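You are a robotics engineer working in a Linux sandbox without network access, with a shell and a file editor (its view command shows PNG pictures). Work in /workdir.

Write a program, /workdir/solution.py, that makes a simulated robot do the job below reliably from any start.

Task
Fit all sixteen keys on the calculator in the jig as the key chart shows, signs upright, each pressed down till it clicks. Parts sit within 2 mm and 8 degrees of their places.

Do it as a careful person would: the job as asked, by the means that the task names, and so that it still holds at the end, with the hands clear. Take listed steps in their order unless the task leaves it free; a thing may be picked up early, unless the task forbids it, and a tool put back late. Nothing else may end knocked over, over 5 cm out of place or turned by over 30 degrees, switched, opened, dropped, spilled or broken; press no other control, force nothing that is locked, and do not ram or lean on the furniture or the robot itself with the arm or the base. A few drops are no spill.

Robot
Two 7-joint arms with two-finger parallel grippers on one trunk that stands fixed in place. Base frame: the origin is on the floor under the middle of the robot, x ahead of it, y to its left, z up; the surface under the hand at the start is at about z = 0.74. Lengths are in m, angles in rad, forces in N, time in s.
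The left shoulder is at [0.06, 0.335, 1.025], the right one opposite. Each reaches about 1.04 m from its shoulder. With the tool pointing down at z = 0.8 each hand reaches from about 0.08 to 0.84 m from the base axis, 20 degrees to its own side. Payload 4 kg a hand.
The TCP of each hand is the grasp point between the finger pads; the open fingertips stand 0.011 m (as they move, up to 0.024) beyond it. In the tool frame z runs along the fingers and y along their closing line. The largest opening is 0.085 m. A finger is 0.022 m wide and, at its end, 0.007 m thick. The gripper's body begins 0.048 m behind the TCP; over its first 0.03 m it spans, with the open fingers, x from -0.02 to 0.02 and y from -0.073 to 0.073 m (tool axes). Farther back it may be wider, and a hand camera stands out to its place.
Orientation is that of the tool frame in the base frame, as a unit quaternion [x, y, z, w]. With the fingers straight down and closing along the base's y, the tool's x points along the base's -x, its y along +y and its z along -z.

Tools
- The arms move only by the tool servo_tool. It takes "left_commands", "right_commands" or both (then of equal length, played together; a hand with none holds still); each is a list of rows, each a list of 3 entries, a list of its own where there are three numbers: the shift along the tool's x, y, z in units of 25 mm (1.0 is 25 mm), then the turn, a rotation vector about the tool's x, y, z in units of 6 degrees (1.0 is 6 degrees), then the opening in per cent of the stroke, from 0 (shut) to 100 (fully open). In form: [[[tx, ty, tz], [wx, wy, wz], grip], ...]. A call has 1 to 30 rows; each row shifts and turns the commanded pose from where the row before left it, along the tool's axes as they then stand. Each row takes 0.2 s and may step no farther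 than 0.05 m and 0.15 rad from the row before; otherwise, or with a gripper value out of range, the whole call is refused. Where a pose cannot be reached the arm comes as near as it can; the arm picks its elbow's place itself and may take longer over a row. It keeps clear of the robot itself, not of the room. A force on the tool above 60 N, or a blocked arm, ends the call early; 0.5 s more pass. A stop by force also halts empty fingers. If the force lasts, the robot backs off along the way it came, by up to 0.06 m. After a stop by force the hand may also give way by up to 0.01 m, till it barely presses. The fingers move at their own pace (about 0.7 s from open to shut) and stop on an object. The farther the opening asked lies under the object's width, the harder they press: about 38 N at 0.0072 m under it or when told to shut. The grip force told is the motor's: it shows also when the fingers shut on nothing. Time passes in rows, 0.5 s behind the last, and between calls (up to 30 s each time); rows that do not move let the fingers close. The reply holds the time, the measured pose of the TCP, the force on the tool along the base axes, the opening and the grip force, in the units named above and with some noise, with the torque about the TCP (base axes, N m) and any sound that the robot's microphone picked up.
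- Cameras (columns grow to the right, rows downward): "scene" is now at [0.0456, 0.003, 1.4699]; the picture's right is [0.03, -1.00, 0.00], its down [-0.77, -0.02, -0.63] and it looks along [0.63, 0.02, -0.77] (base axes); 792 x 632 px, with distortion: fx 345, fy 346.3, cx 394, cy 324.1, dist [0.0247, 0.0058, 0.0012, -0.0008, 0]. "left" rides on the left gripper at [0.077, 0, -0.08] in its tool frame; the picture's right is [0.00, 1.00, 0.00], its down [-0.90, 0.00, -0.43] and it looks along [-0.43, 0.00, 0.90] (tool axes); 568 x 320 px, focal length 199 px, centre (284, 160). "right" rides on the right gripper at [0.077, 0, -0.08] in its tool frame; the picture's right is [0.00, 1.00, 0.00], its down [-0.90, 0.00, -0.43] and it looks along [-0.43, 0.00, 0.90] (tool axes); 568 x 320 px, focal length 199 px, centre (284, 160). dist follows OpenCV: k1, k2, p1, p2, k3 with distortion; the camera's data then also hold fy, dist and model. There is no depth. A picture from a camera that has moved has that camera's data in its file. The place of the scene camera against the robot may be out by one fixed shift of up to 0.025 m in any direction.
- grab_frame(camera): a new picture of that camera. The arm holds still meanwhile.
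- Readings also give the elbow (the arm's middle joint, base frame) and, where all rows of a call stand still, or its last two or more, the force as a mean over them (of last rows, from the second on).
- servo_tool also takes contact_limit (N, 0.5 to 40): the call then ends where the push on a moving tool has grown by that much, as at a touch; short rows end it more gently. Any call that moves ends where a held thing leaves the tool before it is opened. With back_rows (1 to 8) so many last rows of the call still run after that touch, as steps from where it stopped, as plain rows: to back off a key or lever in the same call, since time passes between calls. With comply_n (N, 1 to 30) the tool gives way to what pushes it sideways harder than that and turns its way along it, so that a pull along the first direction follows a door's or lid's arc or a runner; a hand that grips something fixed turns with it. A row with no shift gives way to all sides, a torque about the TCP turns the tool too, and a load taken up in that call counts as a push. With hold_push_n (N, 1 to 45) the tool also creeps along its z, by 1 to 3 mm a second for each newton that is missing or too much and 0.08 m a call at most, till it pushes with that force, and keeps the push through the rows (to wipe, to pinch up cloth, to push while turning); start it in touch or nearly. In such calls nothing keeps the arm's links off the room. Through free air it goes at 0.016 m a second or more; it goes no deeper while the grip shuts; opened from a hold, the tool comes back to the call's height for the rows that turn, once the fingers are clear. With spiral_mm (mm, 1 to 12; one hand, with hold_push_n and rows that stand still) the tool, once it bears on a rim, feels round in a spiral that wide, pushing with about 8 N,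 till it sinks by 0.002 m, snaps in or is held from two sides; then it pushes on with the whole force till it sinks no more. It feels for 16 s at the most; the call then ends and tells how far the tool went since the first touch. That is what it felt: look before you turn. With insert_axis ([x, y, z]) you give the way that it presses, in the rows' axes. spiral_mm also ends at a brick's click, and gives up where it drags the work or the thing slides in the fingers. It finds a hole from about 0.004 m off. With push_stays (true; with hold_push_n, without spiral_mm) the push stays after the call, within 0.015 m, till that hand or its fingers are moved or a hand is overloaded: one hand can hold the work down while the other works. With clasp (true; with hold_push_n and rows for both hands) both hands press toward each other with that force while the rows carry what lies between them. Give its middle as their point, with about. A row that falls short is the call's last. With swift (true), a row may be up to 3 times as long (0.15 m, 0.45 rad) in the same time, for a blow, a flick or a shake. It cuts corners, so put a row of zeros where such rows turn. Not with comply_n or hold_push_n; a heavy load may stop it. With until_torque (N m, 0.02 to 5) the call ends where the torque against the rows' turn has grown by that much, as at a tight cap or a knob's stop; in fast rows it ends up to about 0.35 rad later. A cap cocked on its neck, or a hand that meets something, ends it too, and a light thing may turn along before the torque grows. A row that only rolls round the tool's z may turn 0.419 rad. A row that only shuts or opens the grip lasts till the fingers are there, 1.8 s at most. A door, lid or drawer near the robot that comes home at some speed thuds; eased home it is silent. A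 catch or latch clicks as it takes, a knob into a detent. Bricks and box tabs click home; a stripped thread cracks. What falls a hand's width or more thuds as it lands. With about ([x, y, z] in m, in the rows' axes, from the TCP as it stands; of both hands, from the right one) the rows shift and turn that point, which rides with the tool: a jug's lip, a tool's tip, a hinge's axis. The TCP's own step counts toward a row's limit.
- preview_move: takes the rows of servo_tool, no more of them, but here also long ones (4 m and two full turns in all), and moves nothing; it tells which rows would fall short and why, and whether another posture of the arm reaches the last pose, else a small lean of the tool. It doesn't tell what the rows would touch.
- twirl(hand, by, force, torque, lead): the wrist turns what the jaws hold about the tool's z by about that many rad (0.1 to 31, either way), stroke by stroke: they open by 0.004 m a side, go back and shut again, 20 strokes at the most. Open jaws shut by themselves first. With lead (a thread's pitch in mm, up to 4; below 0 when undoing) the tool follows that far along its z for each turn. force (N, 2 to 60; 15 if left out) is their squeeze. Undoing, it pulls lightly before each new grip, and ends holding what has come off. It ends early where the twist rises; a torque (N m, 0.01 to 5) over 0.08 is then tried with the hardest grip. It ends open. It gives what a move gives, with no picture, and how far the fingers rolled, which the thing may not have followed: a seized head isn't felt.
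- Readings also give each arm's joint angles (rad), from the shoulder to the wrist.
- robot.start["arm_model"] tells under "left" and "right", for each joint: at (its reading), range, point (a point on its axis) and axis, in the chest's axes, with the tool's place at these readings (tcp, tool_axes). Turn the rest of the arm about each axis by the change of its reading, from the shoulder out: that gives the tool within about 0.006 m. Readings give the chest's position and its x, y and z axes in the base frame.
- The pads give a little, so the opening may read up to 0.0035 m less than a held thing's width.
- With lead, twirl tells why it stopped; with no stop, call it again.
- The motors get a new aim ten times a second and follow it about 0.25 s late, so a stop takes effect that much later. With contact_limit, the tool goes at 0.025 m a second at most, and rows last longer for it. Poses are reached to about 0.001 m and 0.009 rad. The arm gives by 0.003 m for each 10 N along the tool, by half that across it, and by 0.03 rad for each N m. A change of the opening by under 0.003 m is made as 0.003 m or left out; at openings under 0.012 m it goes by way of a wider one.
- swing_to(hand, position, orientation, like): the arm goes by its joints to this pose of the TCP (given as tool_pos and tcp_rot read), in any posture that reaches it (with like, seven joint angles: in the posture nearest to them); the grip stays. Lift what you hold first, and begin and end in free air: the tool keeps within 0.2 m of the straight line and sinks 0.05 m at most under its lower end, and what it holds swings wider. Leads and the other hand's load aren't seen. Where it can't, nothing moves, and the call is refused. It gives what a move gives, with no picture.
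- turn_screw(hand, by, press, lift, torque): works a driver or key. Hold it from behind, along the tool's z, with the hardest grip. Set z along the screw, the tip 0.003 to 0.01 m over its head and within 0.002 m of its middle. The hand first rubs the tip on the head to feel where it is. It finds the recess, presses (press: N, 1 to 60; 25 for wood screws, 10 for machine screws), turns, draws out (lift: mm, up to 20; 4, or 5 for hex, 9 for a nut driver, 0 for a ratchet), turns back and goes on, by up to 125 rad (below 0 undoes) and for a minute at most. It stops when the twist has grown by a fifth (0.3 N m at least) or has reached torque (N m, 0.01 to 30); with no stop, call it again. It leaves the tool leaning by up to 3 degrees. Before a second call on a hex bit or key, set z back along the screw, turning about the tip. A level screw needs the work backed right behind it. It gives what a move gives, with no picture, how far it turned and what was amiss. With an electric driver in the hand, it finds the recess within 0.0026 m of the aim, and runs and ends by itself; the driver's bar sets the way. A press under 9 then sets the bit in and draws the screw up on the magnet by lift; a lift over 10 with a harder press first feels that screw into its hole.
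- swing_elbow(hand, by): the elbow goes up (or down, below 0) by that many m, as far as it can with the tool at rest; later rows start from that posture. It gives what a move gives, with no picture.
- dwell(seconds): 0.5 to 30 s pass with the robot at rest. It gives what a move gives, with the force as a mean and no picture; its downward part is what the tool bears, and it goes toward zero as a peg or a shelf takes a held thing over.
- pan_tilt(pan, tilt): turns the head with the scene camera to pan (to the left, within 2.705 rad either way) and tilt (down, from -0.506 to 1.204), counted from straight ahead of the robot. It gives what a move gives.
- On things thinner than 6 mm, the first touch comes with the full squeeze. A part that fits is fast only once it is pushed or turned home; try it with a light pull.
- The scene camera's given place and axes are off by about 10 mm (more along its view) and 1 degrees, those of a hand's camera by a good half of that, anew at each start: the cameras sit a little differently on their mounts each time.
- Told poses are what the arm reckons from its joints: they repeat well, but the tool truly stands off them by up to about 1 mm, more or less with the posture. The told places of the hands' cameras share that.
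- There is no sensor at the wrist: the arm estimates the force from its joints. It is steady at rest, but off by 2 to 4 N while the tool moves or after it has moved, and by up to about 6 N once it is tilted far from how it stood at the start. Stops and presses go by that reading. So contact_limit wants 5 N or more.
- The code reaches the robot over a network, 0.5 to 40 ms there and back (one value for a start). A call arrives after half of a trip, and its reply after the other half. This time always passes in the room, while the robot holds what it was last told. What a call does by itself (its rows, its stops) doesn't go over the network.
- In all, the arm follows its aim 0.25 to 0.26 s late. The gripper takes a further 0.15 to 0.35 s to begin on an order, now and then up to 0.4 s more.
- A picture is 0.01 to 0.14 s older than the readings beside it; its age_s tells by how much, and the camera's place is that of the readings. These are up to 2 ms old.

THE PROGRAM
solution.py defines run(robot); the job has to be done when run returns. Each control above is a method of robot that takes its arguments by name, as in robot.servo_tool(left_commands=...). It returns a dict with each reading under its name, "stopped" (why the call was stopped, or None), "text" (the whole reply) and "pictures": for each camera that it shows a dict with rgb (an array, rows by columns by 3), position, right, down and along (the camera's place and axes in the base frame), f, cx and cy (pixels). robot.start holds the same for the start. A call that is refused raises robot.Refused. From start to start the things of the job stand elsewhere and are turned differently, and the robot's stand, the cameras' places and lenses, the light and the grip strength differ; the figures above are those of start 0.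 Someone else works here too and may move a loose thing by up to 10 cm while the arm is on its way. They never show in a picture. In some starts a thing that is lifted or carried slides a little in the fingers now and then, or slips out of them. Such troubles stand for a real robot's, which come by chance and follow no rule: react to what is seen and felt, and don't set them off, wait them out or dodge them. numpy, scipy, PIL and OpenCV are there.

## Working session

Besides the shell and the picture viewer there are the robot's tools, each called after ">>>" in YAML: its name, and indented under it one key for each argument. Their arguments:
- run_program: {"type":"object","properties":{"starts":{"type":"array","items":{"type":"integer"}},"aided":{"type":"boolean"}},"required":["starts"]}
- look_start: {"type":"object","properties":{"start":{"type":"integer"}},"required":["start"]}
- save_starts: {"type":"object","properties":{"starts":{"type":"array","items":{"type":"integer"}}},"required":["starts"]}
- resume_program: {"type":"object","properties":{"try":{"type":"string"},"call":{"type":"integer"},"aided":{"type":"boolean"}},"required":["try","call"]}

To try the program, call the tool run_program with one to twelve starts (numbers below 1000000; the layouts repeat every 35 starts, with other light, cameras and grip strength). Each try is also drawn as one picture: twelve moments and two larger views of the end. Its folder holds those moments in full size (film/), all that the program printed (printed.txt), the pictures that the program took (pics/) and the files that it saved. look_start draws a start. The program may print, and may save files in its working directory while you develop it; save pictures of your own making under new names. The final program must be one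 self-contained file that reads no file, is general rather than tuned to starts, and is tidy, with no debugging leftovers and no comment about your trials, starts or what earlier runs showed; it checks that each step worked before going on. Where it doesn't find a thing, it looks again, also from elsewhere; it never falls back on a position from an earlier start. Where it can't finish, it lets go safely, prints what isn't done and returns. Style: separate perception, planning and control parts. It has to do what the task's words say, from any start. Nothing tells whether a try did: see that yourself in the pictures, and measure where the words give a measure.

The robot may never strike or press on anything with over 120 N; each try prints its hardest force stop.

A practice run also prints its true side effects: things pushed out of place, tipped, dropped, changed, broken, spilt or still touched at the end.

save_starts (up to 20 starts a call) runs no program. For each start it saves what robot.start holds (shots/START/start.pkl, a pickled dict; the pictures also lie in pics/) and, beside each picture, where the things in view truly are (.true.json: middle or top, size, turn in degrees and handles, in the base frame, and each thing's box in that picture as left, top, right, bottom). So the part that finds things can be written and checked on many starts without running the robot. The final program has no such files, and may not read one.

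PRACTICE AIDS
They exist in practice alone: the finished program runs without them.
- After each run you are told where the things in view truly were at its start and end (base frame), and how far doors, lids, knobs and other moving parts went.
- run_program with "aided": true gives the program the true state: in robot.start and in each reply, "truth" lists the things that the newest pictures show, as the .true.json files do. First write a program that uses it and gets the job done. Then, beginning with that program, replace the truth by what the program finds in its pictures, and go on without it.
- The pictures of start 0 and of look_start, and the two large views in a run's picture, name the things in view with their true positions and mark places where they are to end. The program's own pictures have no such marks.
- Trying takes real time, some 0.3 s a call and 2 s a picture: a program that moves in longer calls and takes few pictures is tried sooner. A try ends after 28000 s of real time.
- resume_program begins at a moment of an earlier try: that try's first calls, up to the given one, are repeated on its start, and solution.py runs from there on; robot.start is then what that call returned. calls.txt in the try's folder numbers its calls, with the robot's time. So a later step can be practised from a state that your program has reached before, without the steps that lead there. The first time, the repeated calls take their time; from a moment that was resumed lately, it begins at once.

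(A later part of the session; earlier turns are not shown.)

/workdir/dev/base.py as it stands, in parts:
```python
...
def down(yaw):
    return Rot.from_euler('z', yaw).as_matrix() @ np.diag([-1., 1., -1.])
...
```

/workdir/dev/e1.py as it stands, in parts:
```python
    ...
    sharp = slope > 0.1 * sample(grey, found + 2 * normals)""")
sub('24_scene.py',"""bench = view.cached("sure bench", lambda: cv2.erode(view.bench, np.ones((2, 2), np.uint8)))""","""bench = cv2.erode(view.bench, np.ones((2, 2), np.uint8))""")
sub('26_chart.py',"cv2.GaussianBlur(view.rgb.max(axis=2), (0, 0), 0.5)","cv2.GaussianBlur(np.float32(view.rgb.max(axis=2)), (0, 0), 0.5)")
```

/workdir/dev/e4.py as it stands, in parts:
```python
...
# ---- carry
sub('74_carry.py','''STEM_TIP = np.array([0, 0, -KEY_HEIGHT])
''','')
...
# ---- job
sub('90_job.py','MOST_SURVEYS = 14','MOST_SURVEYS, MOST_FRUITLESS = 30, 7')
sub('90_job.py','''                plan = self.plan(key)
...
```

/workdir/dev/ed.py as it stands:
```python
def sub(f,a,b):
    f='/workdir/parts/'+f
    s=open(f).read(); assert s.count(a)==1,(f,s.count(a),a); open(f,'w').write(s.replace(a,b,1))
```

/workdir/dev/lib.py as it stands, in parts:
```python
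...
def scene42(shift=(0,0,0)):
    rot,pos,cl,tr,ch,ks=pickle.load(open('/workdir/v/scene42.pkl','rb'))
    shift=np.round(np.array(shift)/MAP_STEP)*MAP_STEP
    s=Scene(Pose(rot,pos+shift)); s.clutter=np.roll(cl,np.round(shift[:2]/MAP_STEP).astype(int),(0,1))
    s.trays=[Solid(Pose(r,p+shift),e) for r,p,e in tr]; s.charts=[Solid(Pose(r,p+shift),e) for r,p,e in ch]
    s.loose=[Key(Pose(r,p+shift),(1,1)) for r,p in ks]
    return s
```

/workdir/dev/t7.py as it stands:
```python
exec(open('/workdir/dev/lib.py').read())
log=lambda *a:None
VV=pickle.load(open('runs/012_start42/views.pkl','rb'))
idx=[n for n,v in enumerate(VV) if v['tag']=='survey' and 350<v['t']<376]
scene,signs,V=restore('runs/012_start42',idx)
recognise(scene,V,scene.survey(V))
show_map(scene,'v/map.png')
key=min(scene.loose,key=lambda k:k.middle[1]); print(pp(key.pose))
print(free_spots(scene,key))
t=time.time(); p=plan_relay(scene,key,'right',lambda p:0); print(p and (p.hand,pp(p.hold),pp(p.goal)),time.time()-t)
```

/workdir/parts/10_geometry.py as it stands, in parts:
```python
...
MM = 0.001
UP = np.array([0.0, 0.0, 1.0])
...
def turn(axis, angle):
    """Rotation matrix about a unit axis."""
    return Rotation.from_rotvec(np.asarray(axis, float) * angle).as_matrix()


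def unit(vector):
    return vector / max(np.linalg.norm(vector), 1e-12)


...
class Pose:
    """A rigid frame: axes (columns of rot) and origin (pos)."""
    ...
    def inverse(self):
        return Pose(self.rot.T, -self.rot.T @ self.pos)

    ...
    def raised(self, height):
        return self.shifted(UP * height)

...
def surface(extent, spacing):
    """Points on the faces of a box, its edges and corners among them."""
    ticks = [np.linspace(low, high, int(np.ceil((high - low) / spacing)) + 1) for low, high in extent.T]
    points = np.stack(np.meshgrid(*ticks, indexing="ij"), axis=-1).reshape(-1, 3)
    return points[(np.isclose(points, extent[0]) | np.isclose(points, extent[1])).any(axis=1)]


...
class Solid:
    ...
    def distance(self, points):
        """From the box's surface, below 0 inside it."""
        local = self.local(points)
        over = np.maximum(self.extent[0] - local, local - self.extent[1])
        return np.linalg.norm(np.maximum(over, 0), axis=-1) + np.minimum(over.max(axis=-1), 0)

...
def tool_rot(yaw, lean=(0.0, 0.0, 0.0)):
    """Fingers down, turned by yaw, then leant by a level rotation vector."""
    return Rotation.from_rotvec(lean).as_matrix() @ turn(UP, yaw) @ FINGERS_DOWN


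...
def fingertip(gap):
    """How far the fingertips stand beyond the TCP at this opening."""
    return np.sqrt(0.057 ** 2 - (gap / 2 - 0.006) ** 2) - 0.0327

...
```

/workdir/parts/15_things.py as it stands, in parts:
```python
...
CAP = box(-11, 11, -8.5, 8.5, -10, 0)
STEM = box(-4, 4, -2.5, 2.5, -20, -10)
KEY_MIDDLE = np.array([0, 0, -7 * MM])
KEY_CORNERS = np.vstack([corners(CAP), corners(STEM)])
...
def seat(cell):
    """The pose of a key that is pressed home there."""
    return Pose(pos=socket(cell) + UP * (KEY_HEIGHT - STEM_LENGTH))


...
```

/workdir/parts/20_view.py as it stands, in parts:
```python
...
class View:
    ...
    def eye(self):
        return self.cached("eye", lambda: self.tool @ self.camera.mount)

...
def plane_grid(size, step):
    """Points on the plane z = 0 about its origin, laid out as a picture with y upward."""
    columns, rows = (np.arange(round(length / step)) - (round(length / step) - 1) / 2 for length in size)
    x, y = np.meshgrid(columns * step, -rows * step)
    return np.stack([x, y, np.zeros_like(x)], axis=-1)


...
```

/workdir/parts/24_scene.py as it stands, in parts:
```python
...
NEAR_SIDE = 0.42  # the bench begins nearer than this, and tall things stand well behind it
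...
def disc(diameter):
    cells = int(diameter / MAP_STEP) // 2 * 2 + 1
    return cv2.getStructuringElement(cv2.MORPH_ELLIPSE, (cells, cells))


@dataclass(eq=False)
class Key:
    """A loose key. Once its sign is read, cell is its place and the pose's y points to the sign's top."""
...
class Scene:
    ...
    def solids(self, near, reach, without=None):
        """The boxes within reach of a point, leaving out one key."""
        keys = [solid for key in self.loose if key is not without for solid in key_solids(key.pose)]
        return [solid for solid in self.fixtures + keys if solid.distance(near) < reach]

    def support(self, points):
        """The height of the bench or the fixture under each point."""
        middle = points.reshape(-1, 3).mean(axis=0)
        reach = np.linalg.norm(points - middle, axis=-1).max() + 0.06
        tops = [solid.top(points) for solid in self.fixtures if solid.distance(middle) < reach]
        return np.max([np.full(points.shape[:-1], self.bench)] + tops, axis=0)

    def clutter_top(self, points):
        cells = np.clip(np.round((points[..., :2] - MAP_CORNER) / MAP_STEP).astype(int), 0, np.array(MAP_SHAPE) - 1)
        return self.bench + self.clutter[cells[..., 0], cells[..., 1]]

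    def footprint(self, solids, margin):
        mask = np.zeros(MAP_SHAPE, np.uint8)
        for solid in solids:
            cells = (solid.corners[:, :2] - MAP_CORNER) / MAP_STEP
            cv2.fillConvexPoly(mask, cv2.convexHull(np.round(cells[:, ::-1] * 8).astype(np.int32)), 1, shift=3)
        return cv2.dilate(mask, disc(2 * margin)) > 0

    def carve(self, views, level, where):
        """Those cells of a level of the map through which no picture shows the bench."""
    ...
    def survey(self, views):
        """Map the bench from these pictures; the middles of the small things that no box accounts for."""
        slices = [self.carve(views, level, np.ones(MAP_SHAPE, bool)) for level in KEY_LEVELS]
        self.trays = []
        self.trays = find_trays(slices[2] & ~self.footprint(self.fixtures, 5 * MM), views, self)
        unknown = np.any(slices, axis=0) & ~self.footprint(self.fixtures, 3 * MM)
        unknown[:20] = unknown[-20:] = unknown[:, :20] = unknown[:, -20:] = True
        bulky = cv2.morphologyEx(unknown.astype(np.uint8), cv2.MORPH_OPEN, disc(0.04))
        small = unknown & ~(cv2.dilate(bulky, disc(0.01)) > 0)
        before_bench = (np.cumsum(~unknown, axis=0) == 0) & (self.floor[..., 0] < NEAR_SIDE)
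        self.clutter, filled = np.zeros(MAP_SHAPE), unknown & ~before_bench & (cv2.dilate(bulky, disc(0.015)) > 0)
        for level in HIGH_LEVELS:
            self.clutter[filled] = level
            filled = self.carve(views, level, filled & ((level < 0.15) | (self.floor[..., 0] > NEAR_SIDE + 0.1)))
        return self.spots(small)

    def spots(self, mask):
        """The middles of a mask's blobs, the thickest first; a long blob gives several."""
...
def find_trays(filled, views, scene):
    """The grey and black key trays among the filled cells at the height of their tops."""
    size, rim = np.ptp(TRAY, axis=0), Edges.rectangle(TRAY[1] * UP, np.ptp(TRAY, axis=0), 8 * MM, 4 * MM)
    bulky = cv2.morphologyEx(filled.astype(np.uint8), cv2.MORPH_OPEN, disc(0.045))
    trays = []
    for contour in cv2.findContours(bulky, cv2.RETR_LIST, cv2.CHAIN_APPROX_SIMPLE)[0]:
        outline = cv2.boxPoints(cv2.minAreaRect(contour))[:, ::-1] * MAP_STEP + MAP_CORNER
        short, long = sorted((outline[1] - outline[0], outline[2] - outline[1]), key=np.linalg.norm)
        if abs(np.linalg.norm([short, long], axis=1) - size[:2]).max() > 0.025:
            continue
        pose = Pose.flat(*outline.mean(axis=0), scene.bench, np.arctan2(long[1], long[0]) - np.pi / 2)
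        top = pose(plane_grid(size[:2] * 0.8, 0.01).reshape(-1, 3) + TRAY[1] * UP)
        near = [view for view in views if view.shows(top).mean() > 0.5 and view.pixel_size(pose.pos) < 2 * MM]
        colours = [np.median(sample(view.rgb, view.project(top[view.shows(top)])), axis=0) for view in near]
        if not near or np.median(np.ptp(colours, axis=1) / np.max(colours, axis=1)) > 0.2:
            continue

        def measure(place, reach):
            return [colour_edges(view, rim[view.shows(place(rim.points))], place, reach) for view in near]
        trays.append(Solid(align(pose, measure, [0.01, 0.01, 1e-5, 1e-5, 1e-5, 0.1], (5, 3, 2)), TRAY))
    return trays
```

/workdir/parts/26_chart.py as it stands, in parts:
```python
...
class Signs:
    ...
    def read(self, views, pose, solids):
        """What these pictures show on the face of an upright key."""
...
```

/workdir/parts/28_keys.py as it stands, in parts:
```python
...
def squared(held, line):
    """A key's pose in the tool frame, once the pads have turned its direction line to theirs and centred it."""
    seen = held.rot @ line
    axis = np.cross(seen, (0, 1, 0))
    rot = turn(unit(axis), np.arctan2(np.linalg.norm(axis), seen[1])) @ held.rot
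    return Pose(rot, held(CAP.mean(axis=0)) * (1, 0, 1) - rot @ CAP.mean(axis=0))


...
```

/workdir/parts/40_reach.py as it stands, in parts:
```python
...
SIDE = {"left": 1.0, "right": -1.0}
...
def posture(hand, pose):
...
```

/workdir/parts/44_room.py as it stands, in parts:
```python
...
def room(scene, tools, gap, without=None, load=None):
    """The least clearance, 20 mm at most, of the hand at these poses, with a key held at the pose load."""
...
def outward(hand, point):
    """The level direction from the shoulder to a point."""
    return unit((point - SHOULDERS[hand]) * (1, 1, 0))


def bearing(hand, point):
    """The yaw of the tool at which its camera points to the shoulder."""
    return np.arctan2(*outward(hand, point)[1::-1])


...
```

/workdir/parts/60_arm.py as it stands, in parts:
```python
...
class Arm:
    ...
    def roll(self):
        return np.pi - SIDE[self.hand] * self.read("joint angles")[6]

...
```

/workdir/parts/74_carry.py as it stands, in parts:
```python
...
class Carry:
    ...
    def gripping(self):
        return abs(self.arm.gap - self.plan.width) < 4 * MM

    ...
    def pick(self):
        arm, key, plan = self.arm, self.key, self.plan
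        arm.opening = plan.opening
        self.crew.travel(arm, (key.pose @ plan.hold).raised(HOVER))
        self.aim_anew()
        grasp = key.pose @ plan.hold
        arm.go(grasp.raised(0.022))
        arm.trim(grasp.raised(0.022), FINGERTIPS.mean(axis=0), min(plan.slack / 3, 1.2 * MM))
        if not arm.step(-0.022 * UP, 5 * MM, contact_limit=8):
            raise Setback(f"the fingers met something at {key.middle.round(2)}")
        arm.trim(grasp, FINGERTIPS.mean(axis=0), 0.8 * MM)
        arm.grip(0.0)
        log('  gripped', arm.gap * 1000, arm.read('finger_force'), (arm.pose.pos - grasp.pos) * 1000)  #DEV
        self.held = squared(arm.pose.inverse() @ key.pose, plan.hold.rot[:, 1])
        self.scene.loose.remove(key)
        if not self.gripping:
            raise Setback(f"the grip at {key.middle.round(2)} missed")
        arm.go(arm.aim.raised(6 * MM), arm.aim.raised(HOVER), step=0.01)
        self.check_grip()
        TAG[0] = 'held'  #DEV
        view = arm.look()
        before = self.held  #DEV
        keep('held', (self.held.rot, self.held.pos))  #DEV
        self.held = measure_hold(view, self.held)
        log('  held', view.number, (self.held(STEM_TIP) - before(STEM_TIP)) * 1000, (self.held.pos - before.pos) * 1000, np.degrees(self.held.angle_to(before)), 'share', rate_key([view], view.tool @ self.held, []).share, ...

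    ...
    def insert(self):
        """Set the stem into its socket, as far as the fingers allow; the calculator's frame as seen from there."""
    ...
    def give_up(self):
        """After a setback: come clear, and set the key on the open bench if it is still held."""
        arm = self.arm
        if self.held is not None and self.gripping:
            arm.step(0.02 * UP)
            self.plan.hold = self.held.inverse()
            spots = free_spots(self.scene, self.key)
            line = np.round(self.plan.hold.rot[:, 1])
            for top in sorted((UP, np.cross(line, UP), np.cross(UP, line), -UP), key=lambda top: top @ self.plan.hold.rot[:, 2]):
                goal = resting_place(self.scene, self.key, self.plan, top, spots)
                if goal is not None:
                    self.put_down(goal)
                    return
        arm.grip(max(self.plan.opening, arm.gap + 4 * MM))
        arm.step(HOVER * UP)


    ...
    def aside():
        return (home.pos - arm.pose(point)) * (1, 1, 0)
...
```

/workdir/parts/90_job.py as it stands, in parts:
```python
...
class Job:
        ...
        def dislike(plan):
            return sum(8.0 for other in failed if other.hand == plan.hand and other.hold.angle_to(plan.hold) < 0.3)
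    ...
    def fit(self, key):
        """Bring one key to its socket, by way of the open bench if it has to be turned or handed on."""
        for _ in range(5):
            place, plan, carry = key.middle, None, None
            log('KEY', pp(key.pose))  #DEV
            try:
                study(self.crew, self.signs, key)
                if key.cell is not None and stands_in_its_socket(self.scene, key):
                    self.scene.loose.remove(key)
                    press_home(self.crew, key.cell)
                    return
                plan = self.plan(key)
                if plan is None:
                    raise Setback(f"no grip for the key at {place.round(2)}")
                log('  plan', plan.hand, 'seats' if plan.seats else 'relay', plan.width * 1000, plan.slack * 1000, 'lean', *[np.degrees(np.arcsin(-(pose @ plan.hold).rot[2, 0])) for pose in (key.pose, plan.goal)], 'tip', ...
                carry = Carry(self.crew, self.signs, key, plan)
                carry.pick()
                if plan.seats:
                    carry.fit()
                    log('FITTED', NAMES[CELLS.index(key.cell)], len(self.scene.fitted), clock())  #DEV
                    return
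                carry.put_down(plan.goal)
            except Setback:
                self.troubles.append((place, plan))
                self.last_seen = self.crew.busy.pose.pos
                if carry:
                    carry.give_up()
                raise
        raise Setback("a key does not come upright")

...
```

View /workdir/v/map.png

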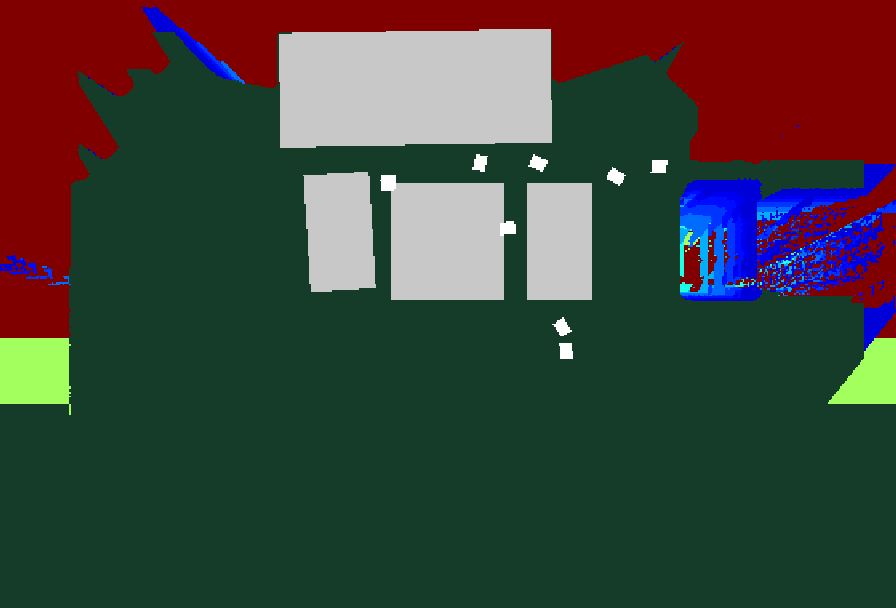

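```bash
cd /workdir && cp -r parts parts_v12 && python3 - <<'E'
import sys; sys.path.insert(0,'dev')
from ed import sub
sub('24_scene.py','''            filled = self.carve(views, level, filled & ((level < 0.15) | (self.floor[..., 0] > NEAR_SIDE + 0.1)))
''','''            filled = self.carve(views, level, filled & ((level < 0.15) | (self.floor[..., 0] > NEAR_SIDE + 0.1)))
            if level > 0.05:
                filled = without_slivers(filled, 0.025)
''')
sub('24_scene.py','''        bulky = cv2.morphologyEx(unknown.astype(np.uint8), cv2.MORPH_OPEN, disc(0.04))
        small = unknown & ~(cv2.dilate(bulky, disc(0.01)) > 0)
''','''        bulky = without_slivers(unknown, 0.04)
        small = unknown & ~widened(bulky, 5 * MM)
''')
sub('24_scene.py','''unknown & ~before_bench & (cv2.dilate(bulky, disc(0.015)) > 0)''','''unknown & ~before_bench & widened(bulky, 7.5 * MM)''')
sub('24_scene.py','''        return cv2.dilate(mask, disc(2 * margin)) > 0
''','''        return widened(mask, margin)
''')
sub('24_scene.py','''    bulky = cv2.morphologyEx(filled.astype(np.uint8), cv2.MORPH_OPEN, disc(0.045))
''','''    bulky = without_slivers(filled, 0.045).astype(np.uint8)
''')
sub('24_scene.py','''@dataclass(eq=False)
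class Key:''','''def widened(mask, margin):
    return cv2.dilate(mask.astype(np.uint8), disc(2 * margin)) > 0


def without_slivers(mask, width):
    return cv2.morphologyEx(mask.astype(np.uint8), cv2.MORPH_OPEN, disc(width)) > 0


@dataclass(eq=False)
class Key:''')
E
cat > parts/46_grasp.py <<'E'

# =============================================================================
# Planning: how to take a key and where to bring it
# =============================================================================

SEATING_DEPTH = 5.5 * MM  # how far the fingertips reach down the cap's sides, to stay above fitted keys
FINGER_HALF_WIDTH = 11 * MM
SLACK = 4.5 * MM  # between a pad and the key before the grip
TIP_CLEARANCE = 1.2 * MM  # between a fingertip's corner and what the key rests on
TIP_OFFSETS = np.array(list(itertools.product((6, 4, 2, 0.5, -1, -2.5, -4), np.arange(-15, 15.1, 1.5)))) * MM
AXES = np.vstack([np.eye(3), -np.eye(3)])


@dataclass(eq=False)
class Pinch:
    """A way to set the pads on a part of a key: along one of its axes, or askew to that about the stem."""
    part: np.ndarray
    axis: np.ndarray
    skew: float = 0.0

    @property
    def line(self):
        """The closing line in the key's frame."""
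        return turn(UP, self.skew) @ self.axis

    @property
    def width(self):
        return np.ptp(self.part, axis=0) @ abs(self.line)

    def holds(self, gap):
        """Whether the fingers stand at this part's width; a key taken askew may turn square to them."""
        return np.ptp(self.part, axis=0) @ abs(self.axis) - 4 * MM < gap < self.width + 4 * MM

    def hold(self, along, tip):
        """The tool's pose in the key's frame, for fingers that point along and end at the point tip."""
        line = self.line
        return Pose(np.column_stack([np.cross(line, along), line, along]), tip - along * fingertip(self.width))


SQUARE_PINCHES = [Pinch(CAP, axis) for axis in AXES[[0, 1, 3, 4]]]
AWKWARD_PINCHES = ([Pinch(STEM, axis) for axis in AXES[[0, 3]]]
                   + [Pinch(CAP, pinch.axis, skew) for pinch in SQUARE_PINCHES for skew in np.radians((30, -30))])


@dataclass
class Plan:
    """One carry of a key. hold is the tool's pose in the key's frame, and goal the key's pose at the end."""
    hand: str
    pinch: Pinch
    hold: Pose
    goal: Pose = None
    seats: bool = False
    slack: float = SLACK

    @property
    def opening(self):
        return self.pinch.width + 2 * self.slack


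def seating_hold(pinch, lean, aside):
    """A hold on the top of the cap; the fingers may lean about their closing line and stand aside."""
    along = turn(pinch.line, lean) @ -UP
    shift = along * (1, 1, 0) * 0.012 + np.cross(pinch.line, UP) * aside
    return pinch.hold(along, shift - UP * (SEATING_DEPTH - FINGER_HALF_WIDTH * abs(np.sin(lean))))


def at_ease(hand, tool):
    """Whether the arm reaches this pose and the one 40 mm above it."""
    return posture(hand, tool).feasible and posture(hand, tool.raised(0.04)).feasible


def pointing(hand, target, roll):
    """The pose that has the shut fingertips at a point, leant no more than the reach asks."""
    sideways = np.cross(outward(hand, target), UP)
    turns = [tool_rot(bearing(hand, target) + roll * SIDE[hand], sideways * lean) for lean in np.arange(0, 0.5, 0.05)]
    poses = [Pose(rot, target - rot[:, 2] * fingertip(0)) for rot in turns]
    return next((pose for pose in poses if at_ease(hand, pose)), poses[-1])


def fit_fingers(scene, key, plan):
    """Narrow the opening till the hand has room at the key; the room, below 0 where it has none."""
    tool = key.pose @ plan.hold
    rooms = {}
    for plan.slack in (SLACK, 3 * MM, 2 * MM):
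        rooms[plan.slack] = room(scene, [tool, tool.raised(0.012)], plan.opening, without=key)
        if not -5 * MM < rooms[plan.slack] < 1.5 * MM:
            break
    plan.slack = max(rooms, key=lambda slack: rooms[slack] + 0.2 * slack)
    return rooms[plan.slack] - 0.8 * MM


def cramped(plan, clearance):
    """A cost for little room around the fingers."""
    return 2 * (SLACK - plan.slack) / MM + max(0.0, 4 - clearance / MM)


def strain(plan, key):
    """A cost for a wrist that comes near its stops."""
    rolls = [posture(plan.hand, pose @ plan.hold).roll for pose in (key.pose, plan.goal)]
    return sum(6 * max(0.0, abs(roll - np.pi) - 2.6) + 0.1 * abs(roll - np.pi) for roll in rolls)


def cheapest(options, complete):
    """The best plan: options are (least cost, ...), and complete makes (further cost, plan) of one, or None."""
    best, best_cost = None, np.inf
    for cost, *option in sorted(options, key=lambda option: option[0]):
        if cost >= best_cost:
            break
        further, plan = complete(*option) or (np.inf, None)
        if cost + further < best_cost:
            best, best_cost = plan, cost + further
    return best


def plan_seating(scene, key, busy_hand, dislike):
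    """The best carry that takes an upright key straight to its socket, or None."""
    goal = scene.frame @ seat(key.cell)

    def complete(hand, pinch, lean, aside):
        plan = Plan(hand, pinch, seating_hold(pinch, lean, aside), goal, seats=True)
        if at_ease(hand, key.pose @ plan.hold) and at_ease(hand, goal.raised(0.01) @ plan.hold):
            clearance = fit_fingers(scene, key, plan)
            if clearance > 0 and room(scene, [goal.raised(0.012) @ plan.hold], plan.opening, key) > 0:
                return cramped(plan, clearance) + strain(plan, key) + dislike(plan), plan
        return None
    return cheapest([(abs(degrees) / 2 + abs(aside) / 2 + 2.5 * (hand != busy_hand),
                      hand, pinch, np.radians(degrees), aside * MM)
                     for hand in HANDS for pinch in SQUARE_PINCHES
                     for degrees in range(-16, 17, 4) for aside in (0, 4, -4)], complete)


def free_spots(scene, key):
    """Points on the open bench where a key can be set down, the handiest first."""
    spots = scene.frame(plane_grid((0.44, 0.2), 0.02).reshape(-1, 3) + (0, -0.2, 0))
    ring = 0.07 * np.array([turn(UP, angle)[:, 0] for angle in np.arange(12) * np.pi / 6])
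    spots = spots[(scene.clutter_top(spots[:, None] + ring) <= scene.bench).all(axis=1)]
    gaps = np.min([solid.distance(spots + UP * 0.01) for solid in scene.solids(key.middle, 2.0, key)], axis=0)
    costs = 4 * np.maximum(0.09 - gaps, 0) + np.linalg.norm(spots - (0.47, 0, scene.bench), axis=1)
    chosen = []
    for spot in spots[gaps > 0.035][np.argsort(costs[gaps > 0.035])]:
        if len(chosen) < 3 and all(np.linalg.norm(spot - other) > 0.07 for other in chosen):
            chosen.append(spot)
    return chosen


def tops_about(line):
    """The axes of a key that can be brought to point up by a turn about a closing line."""
    return AXES[abs(AXES @ line) < 0.05]


def relay_options(key, busy_hand):
    """Ways to take a key and set it down, each with a cost for leaning hands and for the tilt that remains.

    The key turns about the closing line, as the hand's lean changes between taking it and setting it down.
    A lean above 0 brings the camera under the hand, where it has little room.
    """
    for pinch in SQUARE_PINCHES + AWKWARD_PINCHES:
        line = pinch.line
        level = key.pose.rot @ line
        if abs(level[2]) > 0.72:
            continue
        plumb = key.pose.rot.T @ unit(level * level[2] - UP)
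        for lean, top in itertools.product(np.radians(np.arange(-60, 41, 10)), tops_about(line)):
            along = turn(line, -lean) @ plumb
            end_lean = np.arctan2(np.cross(along, -top) @ line, -along @ top)
            if np.radians(-66) < end_lean < np.radians(41):
                cost = (np.degrees(np.arccos(top[2])) / 3 + 10 * abs(level[2]) + 20 * (pinch in AWKWARD_PINCHES)
                        + sum((12 if angle > 0 else 5) * angle ** 2 for angle in (lean, end_lean)))
                for hand in HANDS:
                    yield cost + 2.5 * (hand != busy_hand), hand, pinch, along, top


def fingertip_places(pinch, along, tops):
    """Where the fingertips can end, each place with a cost, the firmest grip first.

    Whichever of the key's directions tops points up, they stay above what it rests on.
    """
    line, size = pinch.line, np.ptp(pinch.part, axis=0)
    pad = np.array([along, np.cross(line, along)])
    tips = pinch.part.mean(axis=0) + TIP_OFFSETS @ pad
    ends = np.array([x * pad[1] + y * line for x in (-FINGER_HALF_WIDTH, FINGER_HALF_WIDTH)
                     for y in (-pinch.width / 2, pinch.width / 2)])
    clear = np.all([tips @ top + (ends @ top).min() > (KEY_CORNERS @ top).min() + TIP_CLEARANCE for top in tops], axis=0)
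    if pinch.part is STEM:
        clear &= (tips[:, 2] + ends[:, 2].max() < CAP[0, 2] - TIP_CLEARANCE) & (along[2] > -0.05)
    inside = (np.indices((9, 9, 9)).reshape(3, -1).T - 4) / 9 * size @ pad.T
    covered = (inside[:, 0] < TIP_OFFSETS[:, :1]) & (abs(inside[:, 1] - TIP_OFFSETS[:, 1:]) < FINGER_HALF_WIDTH)
    areas = covered.mean(axis=1) * size.prod() / (size @ abs(pinch.axis)) / MM ** 2
    costs = np.maximum(150 - areas, 0) / 12 + np.linalg.norm(TIP_OFFSETS - (0.004, 0), axis=1) / (4 * MM)
    return [(costs[k], tips[k]) for k in np.argsort(costs) if clear[k] and areas[k] > 28]


def plan_relay(scene, key, busy_hand, dislike):
    """The best carry that sets a key down on the open bench, upright or else nearer to it; or None."""
    spots = free_spots(scene, key)

    def complete(hand, pinch, along, top):
        if not at_ease(hand, key.pose @ pinch.hold(along, pinch.part.mean(axis=0))):
            return None
        blocked = []
        for cost, tip in fingertip_places(pinch, along, (key.pose.rot[2], top)):
            if len(blocked) < 12 and all(np.linalg.norm(tip - other) > depth for other, depth in blocked):
                plan = Plan(hand, pinch, pinch.hold(along, tip))
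                clearance = fit_fingers(scene, key, plan)
                if clearance > 0:
                    plan.goal = resting_place(scene, key, plan, top, spots)
                    return plan.goal and (cost + cramped(plan, clearance) + strain(plan, key) + dislike(plan), plan)
                blocked.append((tip, max(-clearance, 1.8 * MM)))
        return None
    return cheapest(relay_options(key, busy_hand), complete)


def resting_place(scene, key, plan, top, spots):
    """A pose on one of the spots in which the key's axis top points up and the hand has room; or None."""
    lying = np.array([np.roll(top, 1), np.cross(top, np.roll(top, 1)), top])
    height = -(KEY_CORNERS @ top).min()
    for spot in spots:
        poses = [Pose(turn(UP, yaw) @ lying, spot + UP * height) for yaw in np.radians(np.arange(0, 360, 15))]
        poses = [pose for pose in poses if at_ease(plan.hand, pose @ plan.hold)]
        for pose in sorted(poses, key=lambda pose: posture(plan.hand, pose @ plan.hold).awkwardness)[:5]:
            if room(scene, [pose @ plan.hold], plan.opening, without=key) > 0.8 * MM:
                return pose
    return None
E
python3 - <<'E'
import sys; sys.path.insert(0,'/workdir/dev')
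from ed import sub
sub('74_carry.py','return abs(self.arm.gap - self.plan.width) < 4 * MM','return self.plan.pinch.holds(self.arm.gap)')
sub('74_carry.py','squared(arm.pose.inverse() @ key.pose, plan.hold.rot[:, 1])','squared(arm.pose.inverse() @ key.pose, plan.pinch.line)')
sub('74_carry.py','''            line = np.round(self.plan.hold.rot[:, 1])
            for top in sorted((UP, np.cross(line, UP), np.cross(UP, line), -UP), key=lambda top: top @ self.plan.hold.rot[:, 2]):
''','''            for top in sorted(tops_about(self.plan.pinch.line), key=lambda top: top @ self.plan.hold.rot[:, 2]):
''')
sub('90_job.py',"plan.width * 1000, plan.slack","plan.pinch.width * 1000, np.degrees(plan.pinch.skew), plan.slack")
E
python3 dev/t7.py
cat > dev/t8.py <<'E'
exec(open('/workdir/dev/lib.py').read())
log=lambda *a:None
def desc(p,key): return 'NONE' if p is None else '%s %s w%.0f sk%.0f sl%.1f lean %.0f->%.0f tip %s -> tilt %.0f'%(p.hand[0],'seat' if p.seats else 'relay',p.pinch.width*1000,np.degrees(p.pinch.skew),p.slack*1000,*[np.degrees(np.arcsin(-(q@p.hold).rot[2,0])) for q in (key.pose,p.goal)],(p.hold((0,0,fingertip(p.pinch.width)))*1000).round(1),np.degrees(p.goal.tilt))
def drop(scene,rot,x,y):
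    pts=np.vstack([surface(CAP,1.5*MM),surface(STEM,1.5*MM)])@rot.T
    base=np.array([x,y,0])-rot@KEY_MIDDLE*(1,1,0)
    z=(scene.support(pts+base)-pts[:,2]).max()
    return Pose(rot,base+UP*z)
if __name__=='__main__':
  scene=scene42(); scene.loose=[]
  rng=np.random.default_rng(0)
  for axis,tilt in [(0,180),(0,90),(1,90),(0,145),(1,150),(0,51),(1,55),(0,24),(0,120)]:
    for k in range(3):
        key=Key(drop(scene,turn(UP,rng.uniform(0,6.28))@turn(np.eye(3)[axis],np.radians(tilt)),rng.uniform(.42,.52),rng.uniform(-.1,.1)),(1,1))
        scene.loose=[key]; t=time.time(); p=plan_relay(scene,key,'left',lambda p:0)
        print(axis,tilt,desc(p,key),'%.1fs'%(time.time()-t))
E
python3 dev/t8.py
```

```text
(788.6 -330.1 760.1 y87 t0)
[array([ 0.48, -0.01,  0.74]), array([0.44, 0.05, 0.74]), array([ 0.42, -0.05,  0.74])]
('right', '(0.0 2.5 14.4 y-90 t150)', '(477.9 -9.7 760.1 y45 t0)') 0.05029439926147461
0 180 l relay w17 sk0 sl4.5 lean -60->30 tip [ -4.2   0.  -11.2] -> tilt 90 0.2s
0 180 l relay w17 sk0 sl4.5 lean 30->-60 tip [ 1.2  0.  -7.2] -> tilt 90 0.1s
0 180 l relay w17 sk0 sl4.5 lean -60->30 tip [ -4.2  -0.  -11.2] -> tilt 90 0.1s
0 90 l relay w22 sk0 sl4.5 lean 30->-60 tip [ 0.  -1.7 -6. ] -> tilt 0 0.0s
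0 90 l relay w22 sk0 sl4.5 lean -60->30 tip [  0.    3.2 -11.5] -> tilt 0 0.0s
0 90 r relay w22 sk0 sl4.5 lean 30->-60 tip [ 0.  -1.7 -6. ] -> tilt 0 0.0s
1 90 l relay w17 sk0 sl4.5 lean 30->-60 tip [ 3.5  0.  -7. ] -> tilt 0 0.0s
1 90 l relay w17 sk0 sl4.5 lean 30->-60 tip [ 3.5  0.  -7. ] -> tilt 0 0.0s
1 90 l relay w17 sk0 sl4.5 lean 30->-60 tip [ 3.5  0.  -7. ] -> tilt 0 0.0s
0 145 l relay w22 sk0 sl4.5 lean -0->-55 tip [0.  2.6 1.7] -> tilt 90 0.2s
0 145 l relay w22 sk0 sl4.5 lean 20->-35 tip [ 0.  -0.8 -2.6] -> tilt 90 0.2s
0 145 l relay w22 sk0 sl4.5 lean -0->-55 tip [0.  2.6 1.7] -> tilt 90 0.2s
1 150 l relay w17 sk0 sl4.5 lean 10->-50 tip [ 0.3  0.  -0. ] -> tilt 90 0.0s
1 150 l relay w17 sk0 sl4.5 lean 10->-50 tip [ 0.3  0.  -0. ] -> tilt 90 0.1s
1 150 l relay w17 sk0 sl4.5 lean 10->-50 tip [ 0.3  0.  -0. ] -> tilt 90 0.1s
0 51 l relay w22 sk0 sl4.5 lean 20->-31 tip [ 0.  -2.1 -8.4] -> tilt 0 0.1s
0 51 l relay w22 sk0 sl4.5 lean 20->-31 tip [ 0.  -2.1 -8.4] -> tilt 0 0.0s
0 51 l relay w22 sk0 sl4.5 lean 20->-31 tip [ 0.  -2.1 -8.4] -> tilt 0 0.0s
1 55 l relay w17 sk0 sl4.5 lean 10->-45 tip [ 2.8  0.  -7.8] -> tilt 0 0.0s
1 55 l relay w17 sk0 sl4.5 lean 20->-35 tip [ 2.3  0.  -8.3] -> tilt 0 0.0s
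1 55 l relay w17 sk0 sl4.5 lean 20->-35 tip [ 2.3  0.  -8.3] -> tilt 0 0.0s
0 24 l relay w22 sk0 sl4.5 lean -10->14 tip [ 0.  -1.  -8.9] -> tilt 0 0.0s
0 24 l relay w22 sk0 sl4.5 lean 10->-14 tip [ 0.  -1.  -8.9] -> tilt 0 0.1s
0 24 l relay w22 sk0 sl4.5 lean 10->-14 tip [ 0.  -1.  -8.9] -> tilt 0 0.1s
0 120 l relay w22 sk0 sl4.5 lean 10->-20 tip [ 0.  -3.2 -2.2] -> tilt 90 0.2s
0 120 l relay w22 sk0 sl4.5 lean 10->-20 tip [ 0.  -3.2 -2.2] -> tilt 90 0.1s
0 120 l relay w22 sk0 sl4.5 lean 10->-20 tip [ 0.  -3.2 -2.2] -> tilt 90 0.2s
```

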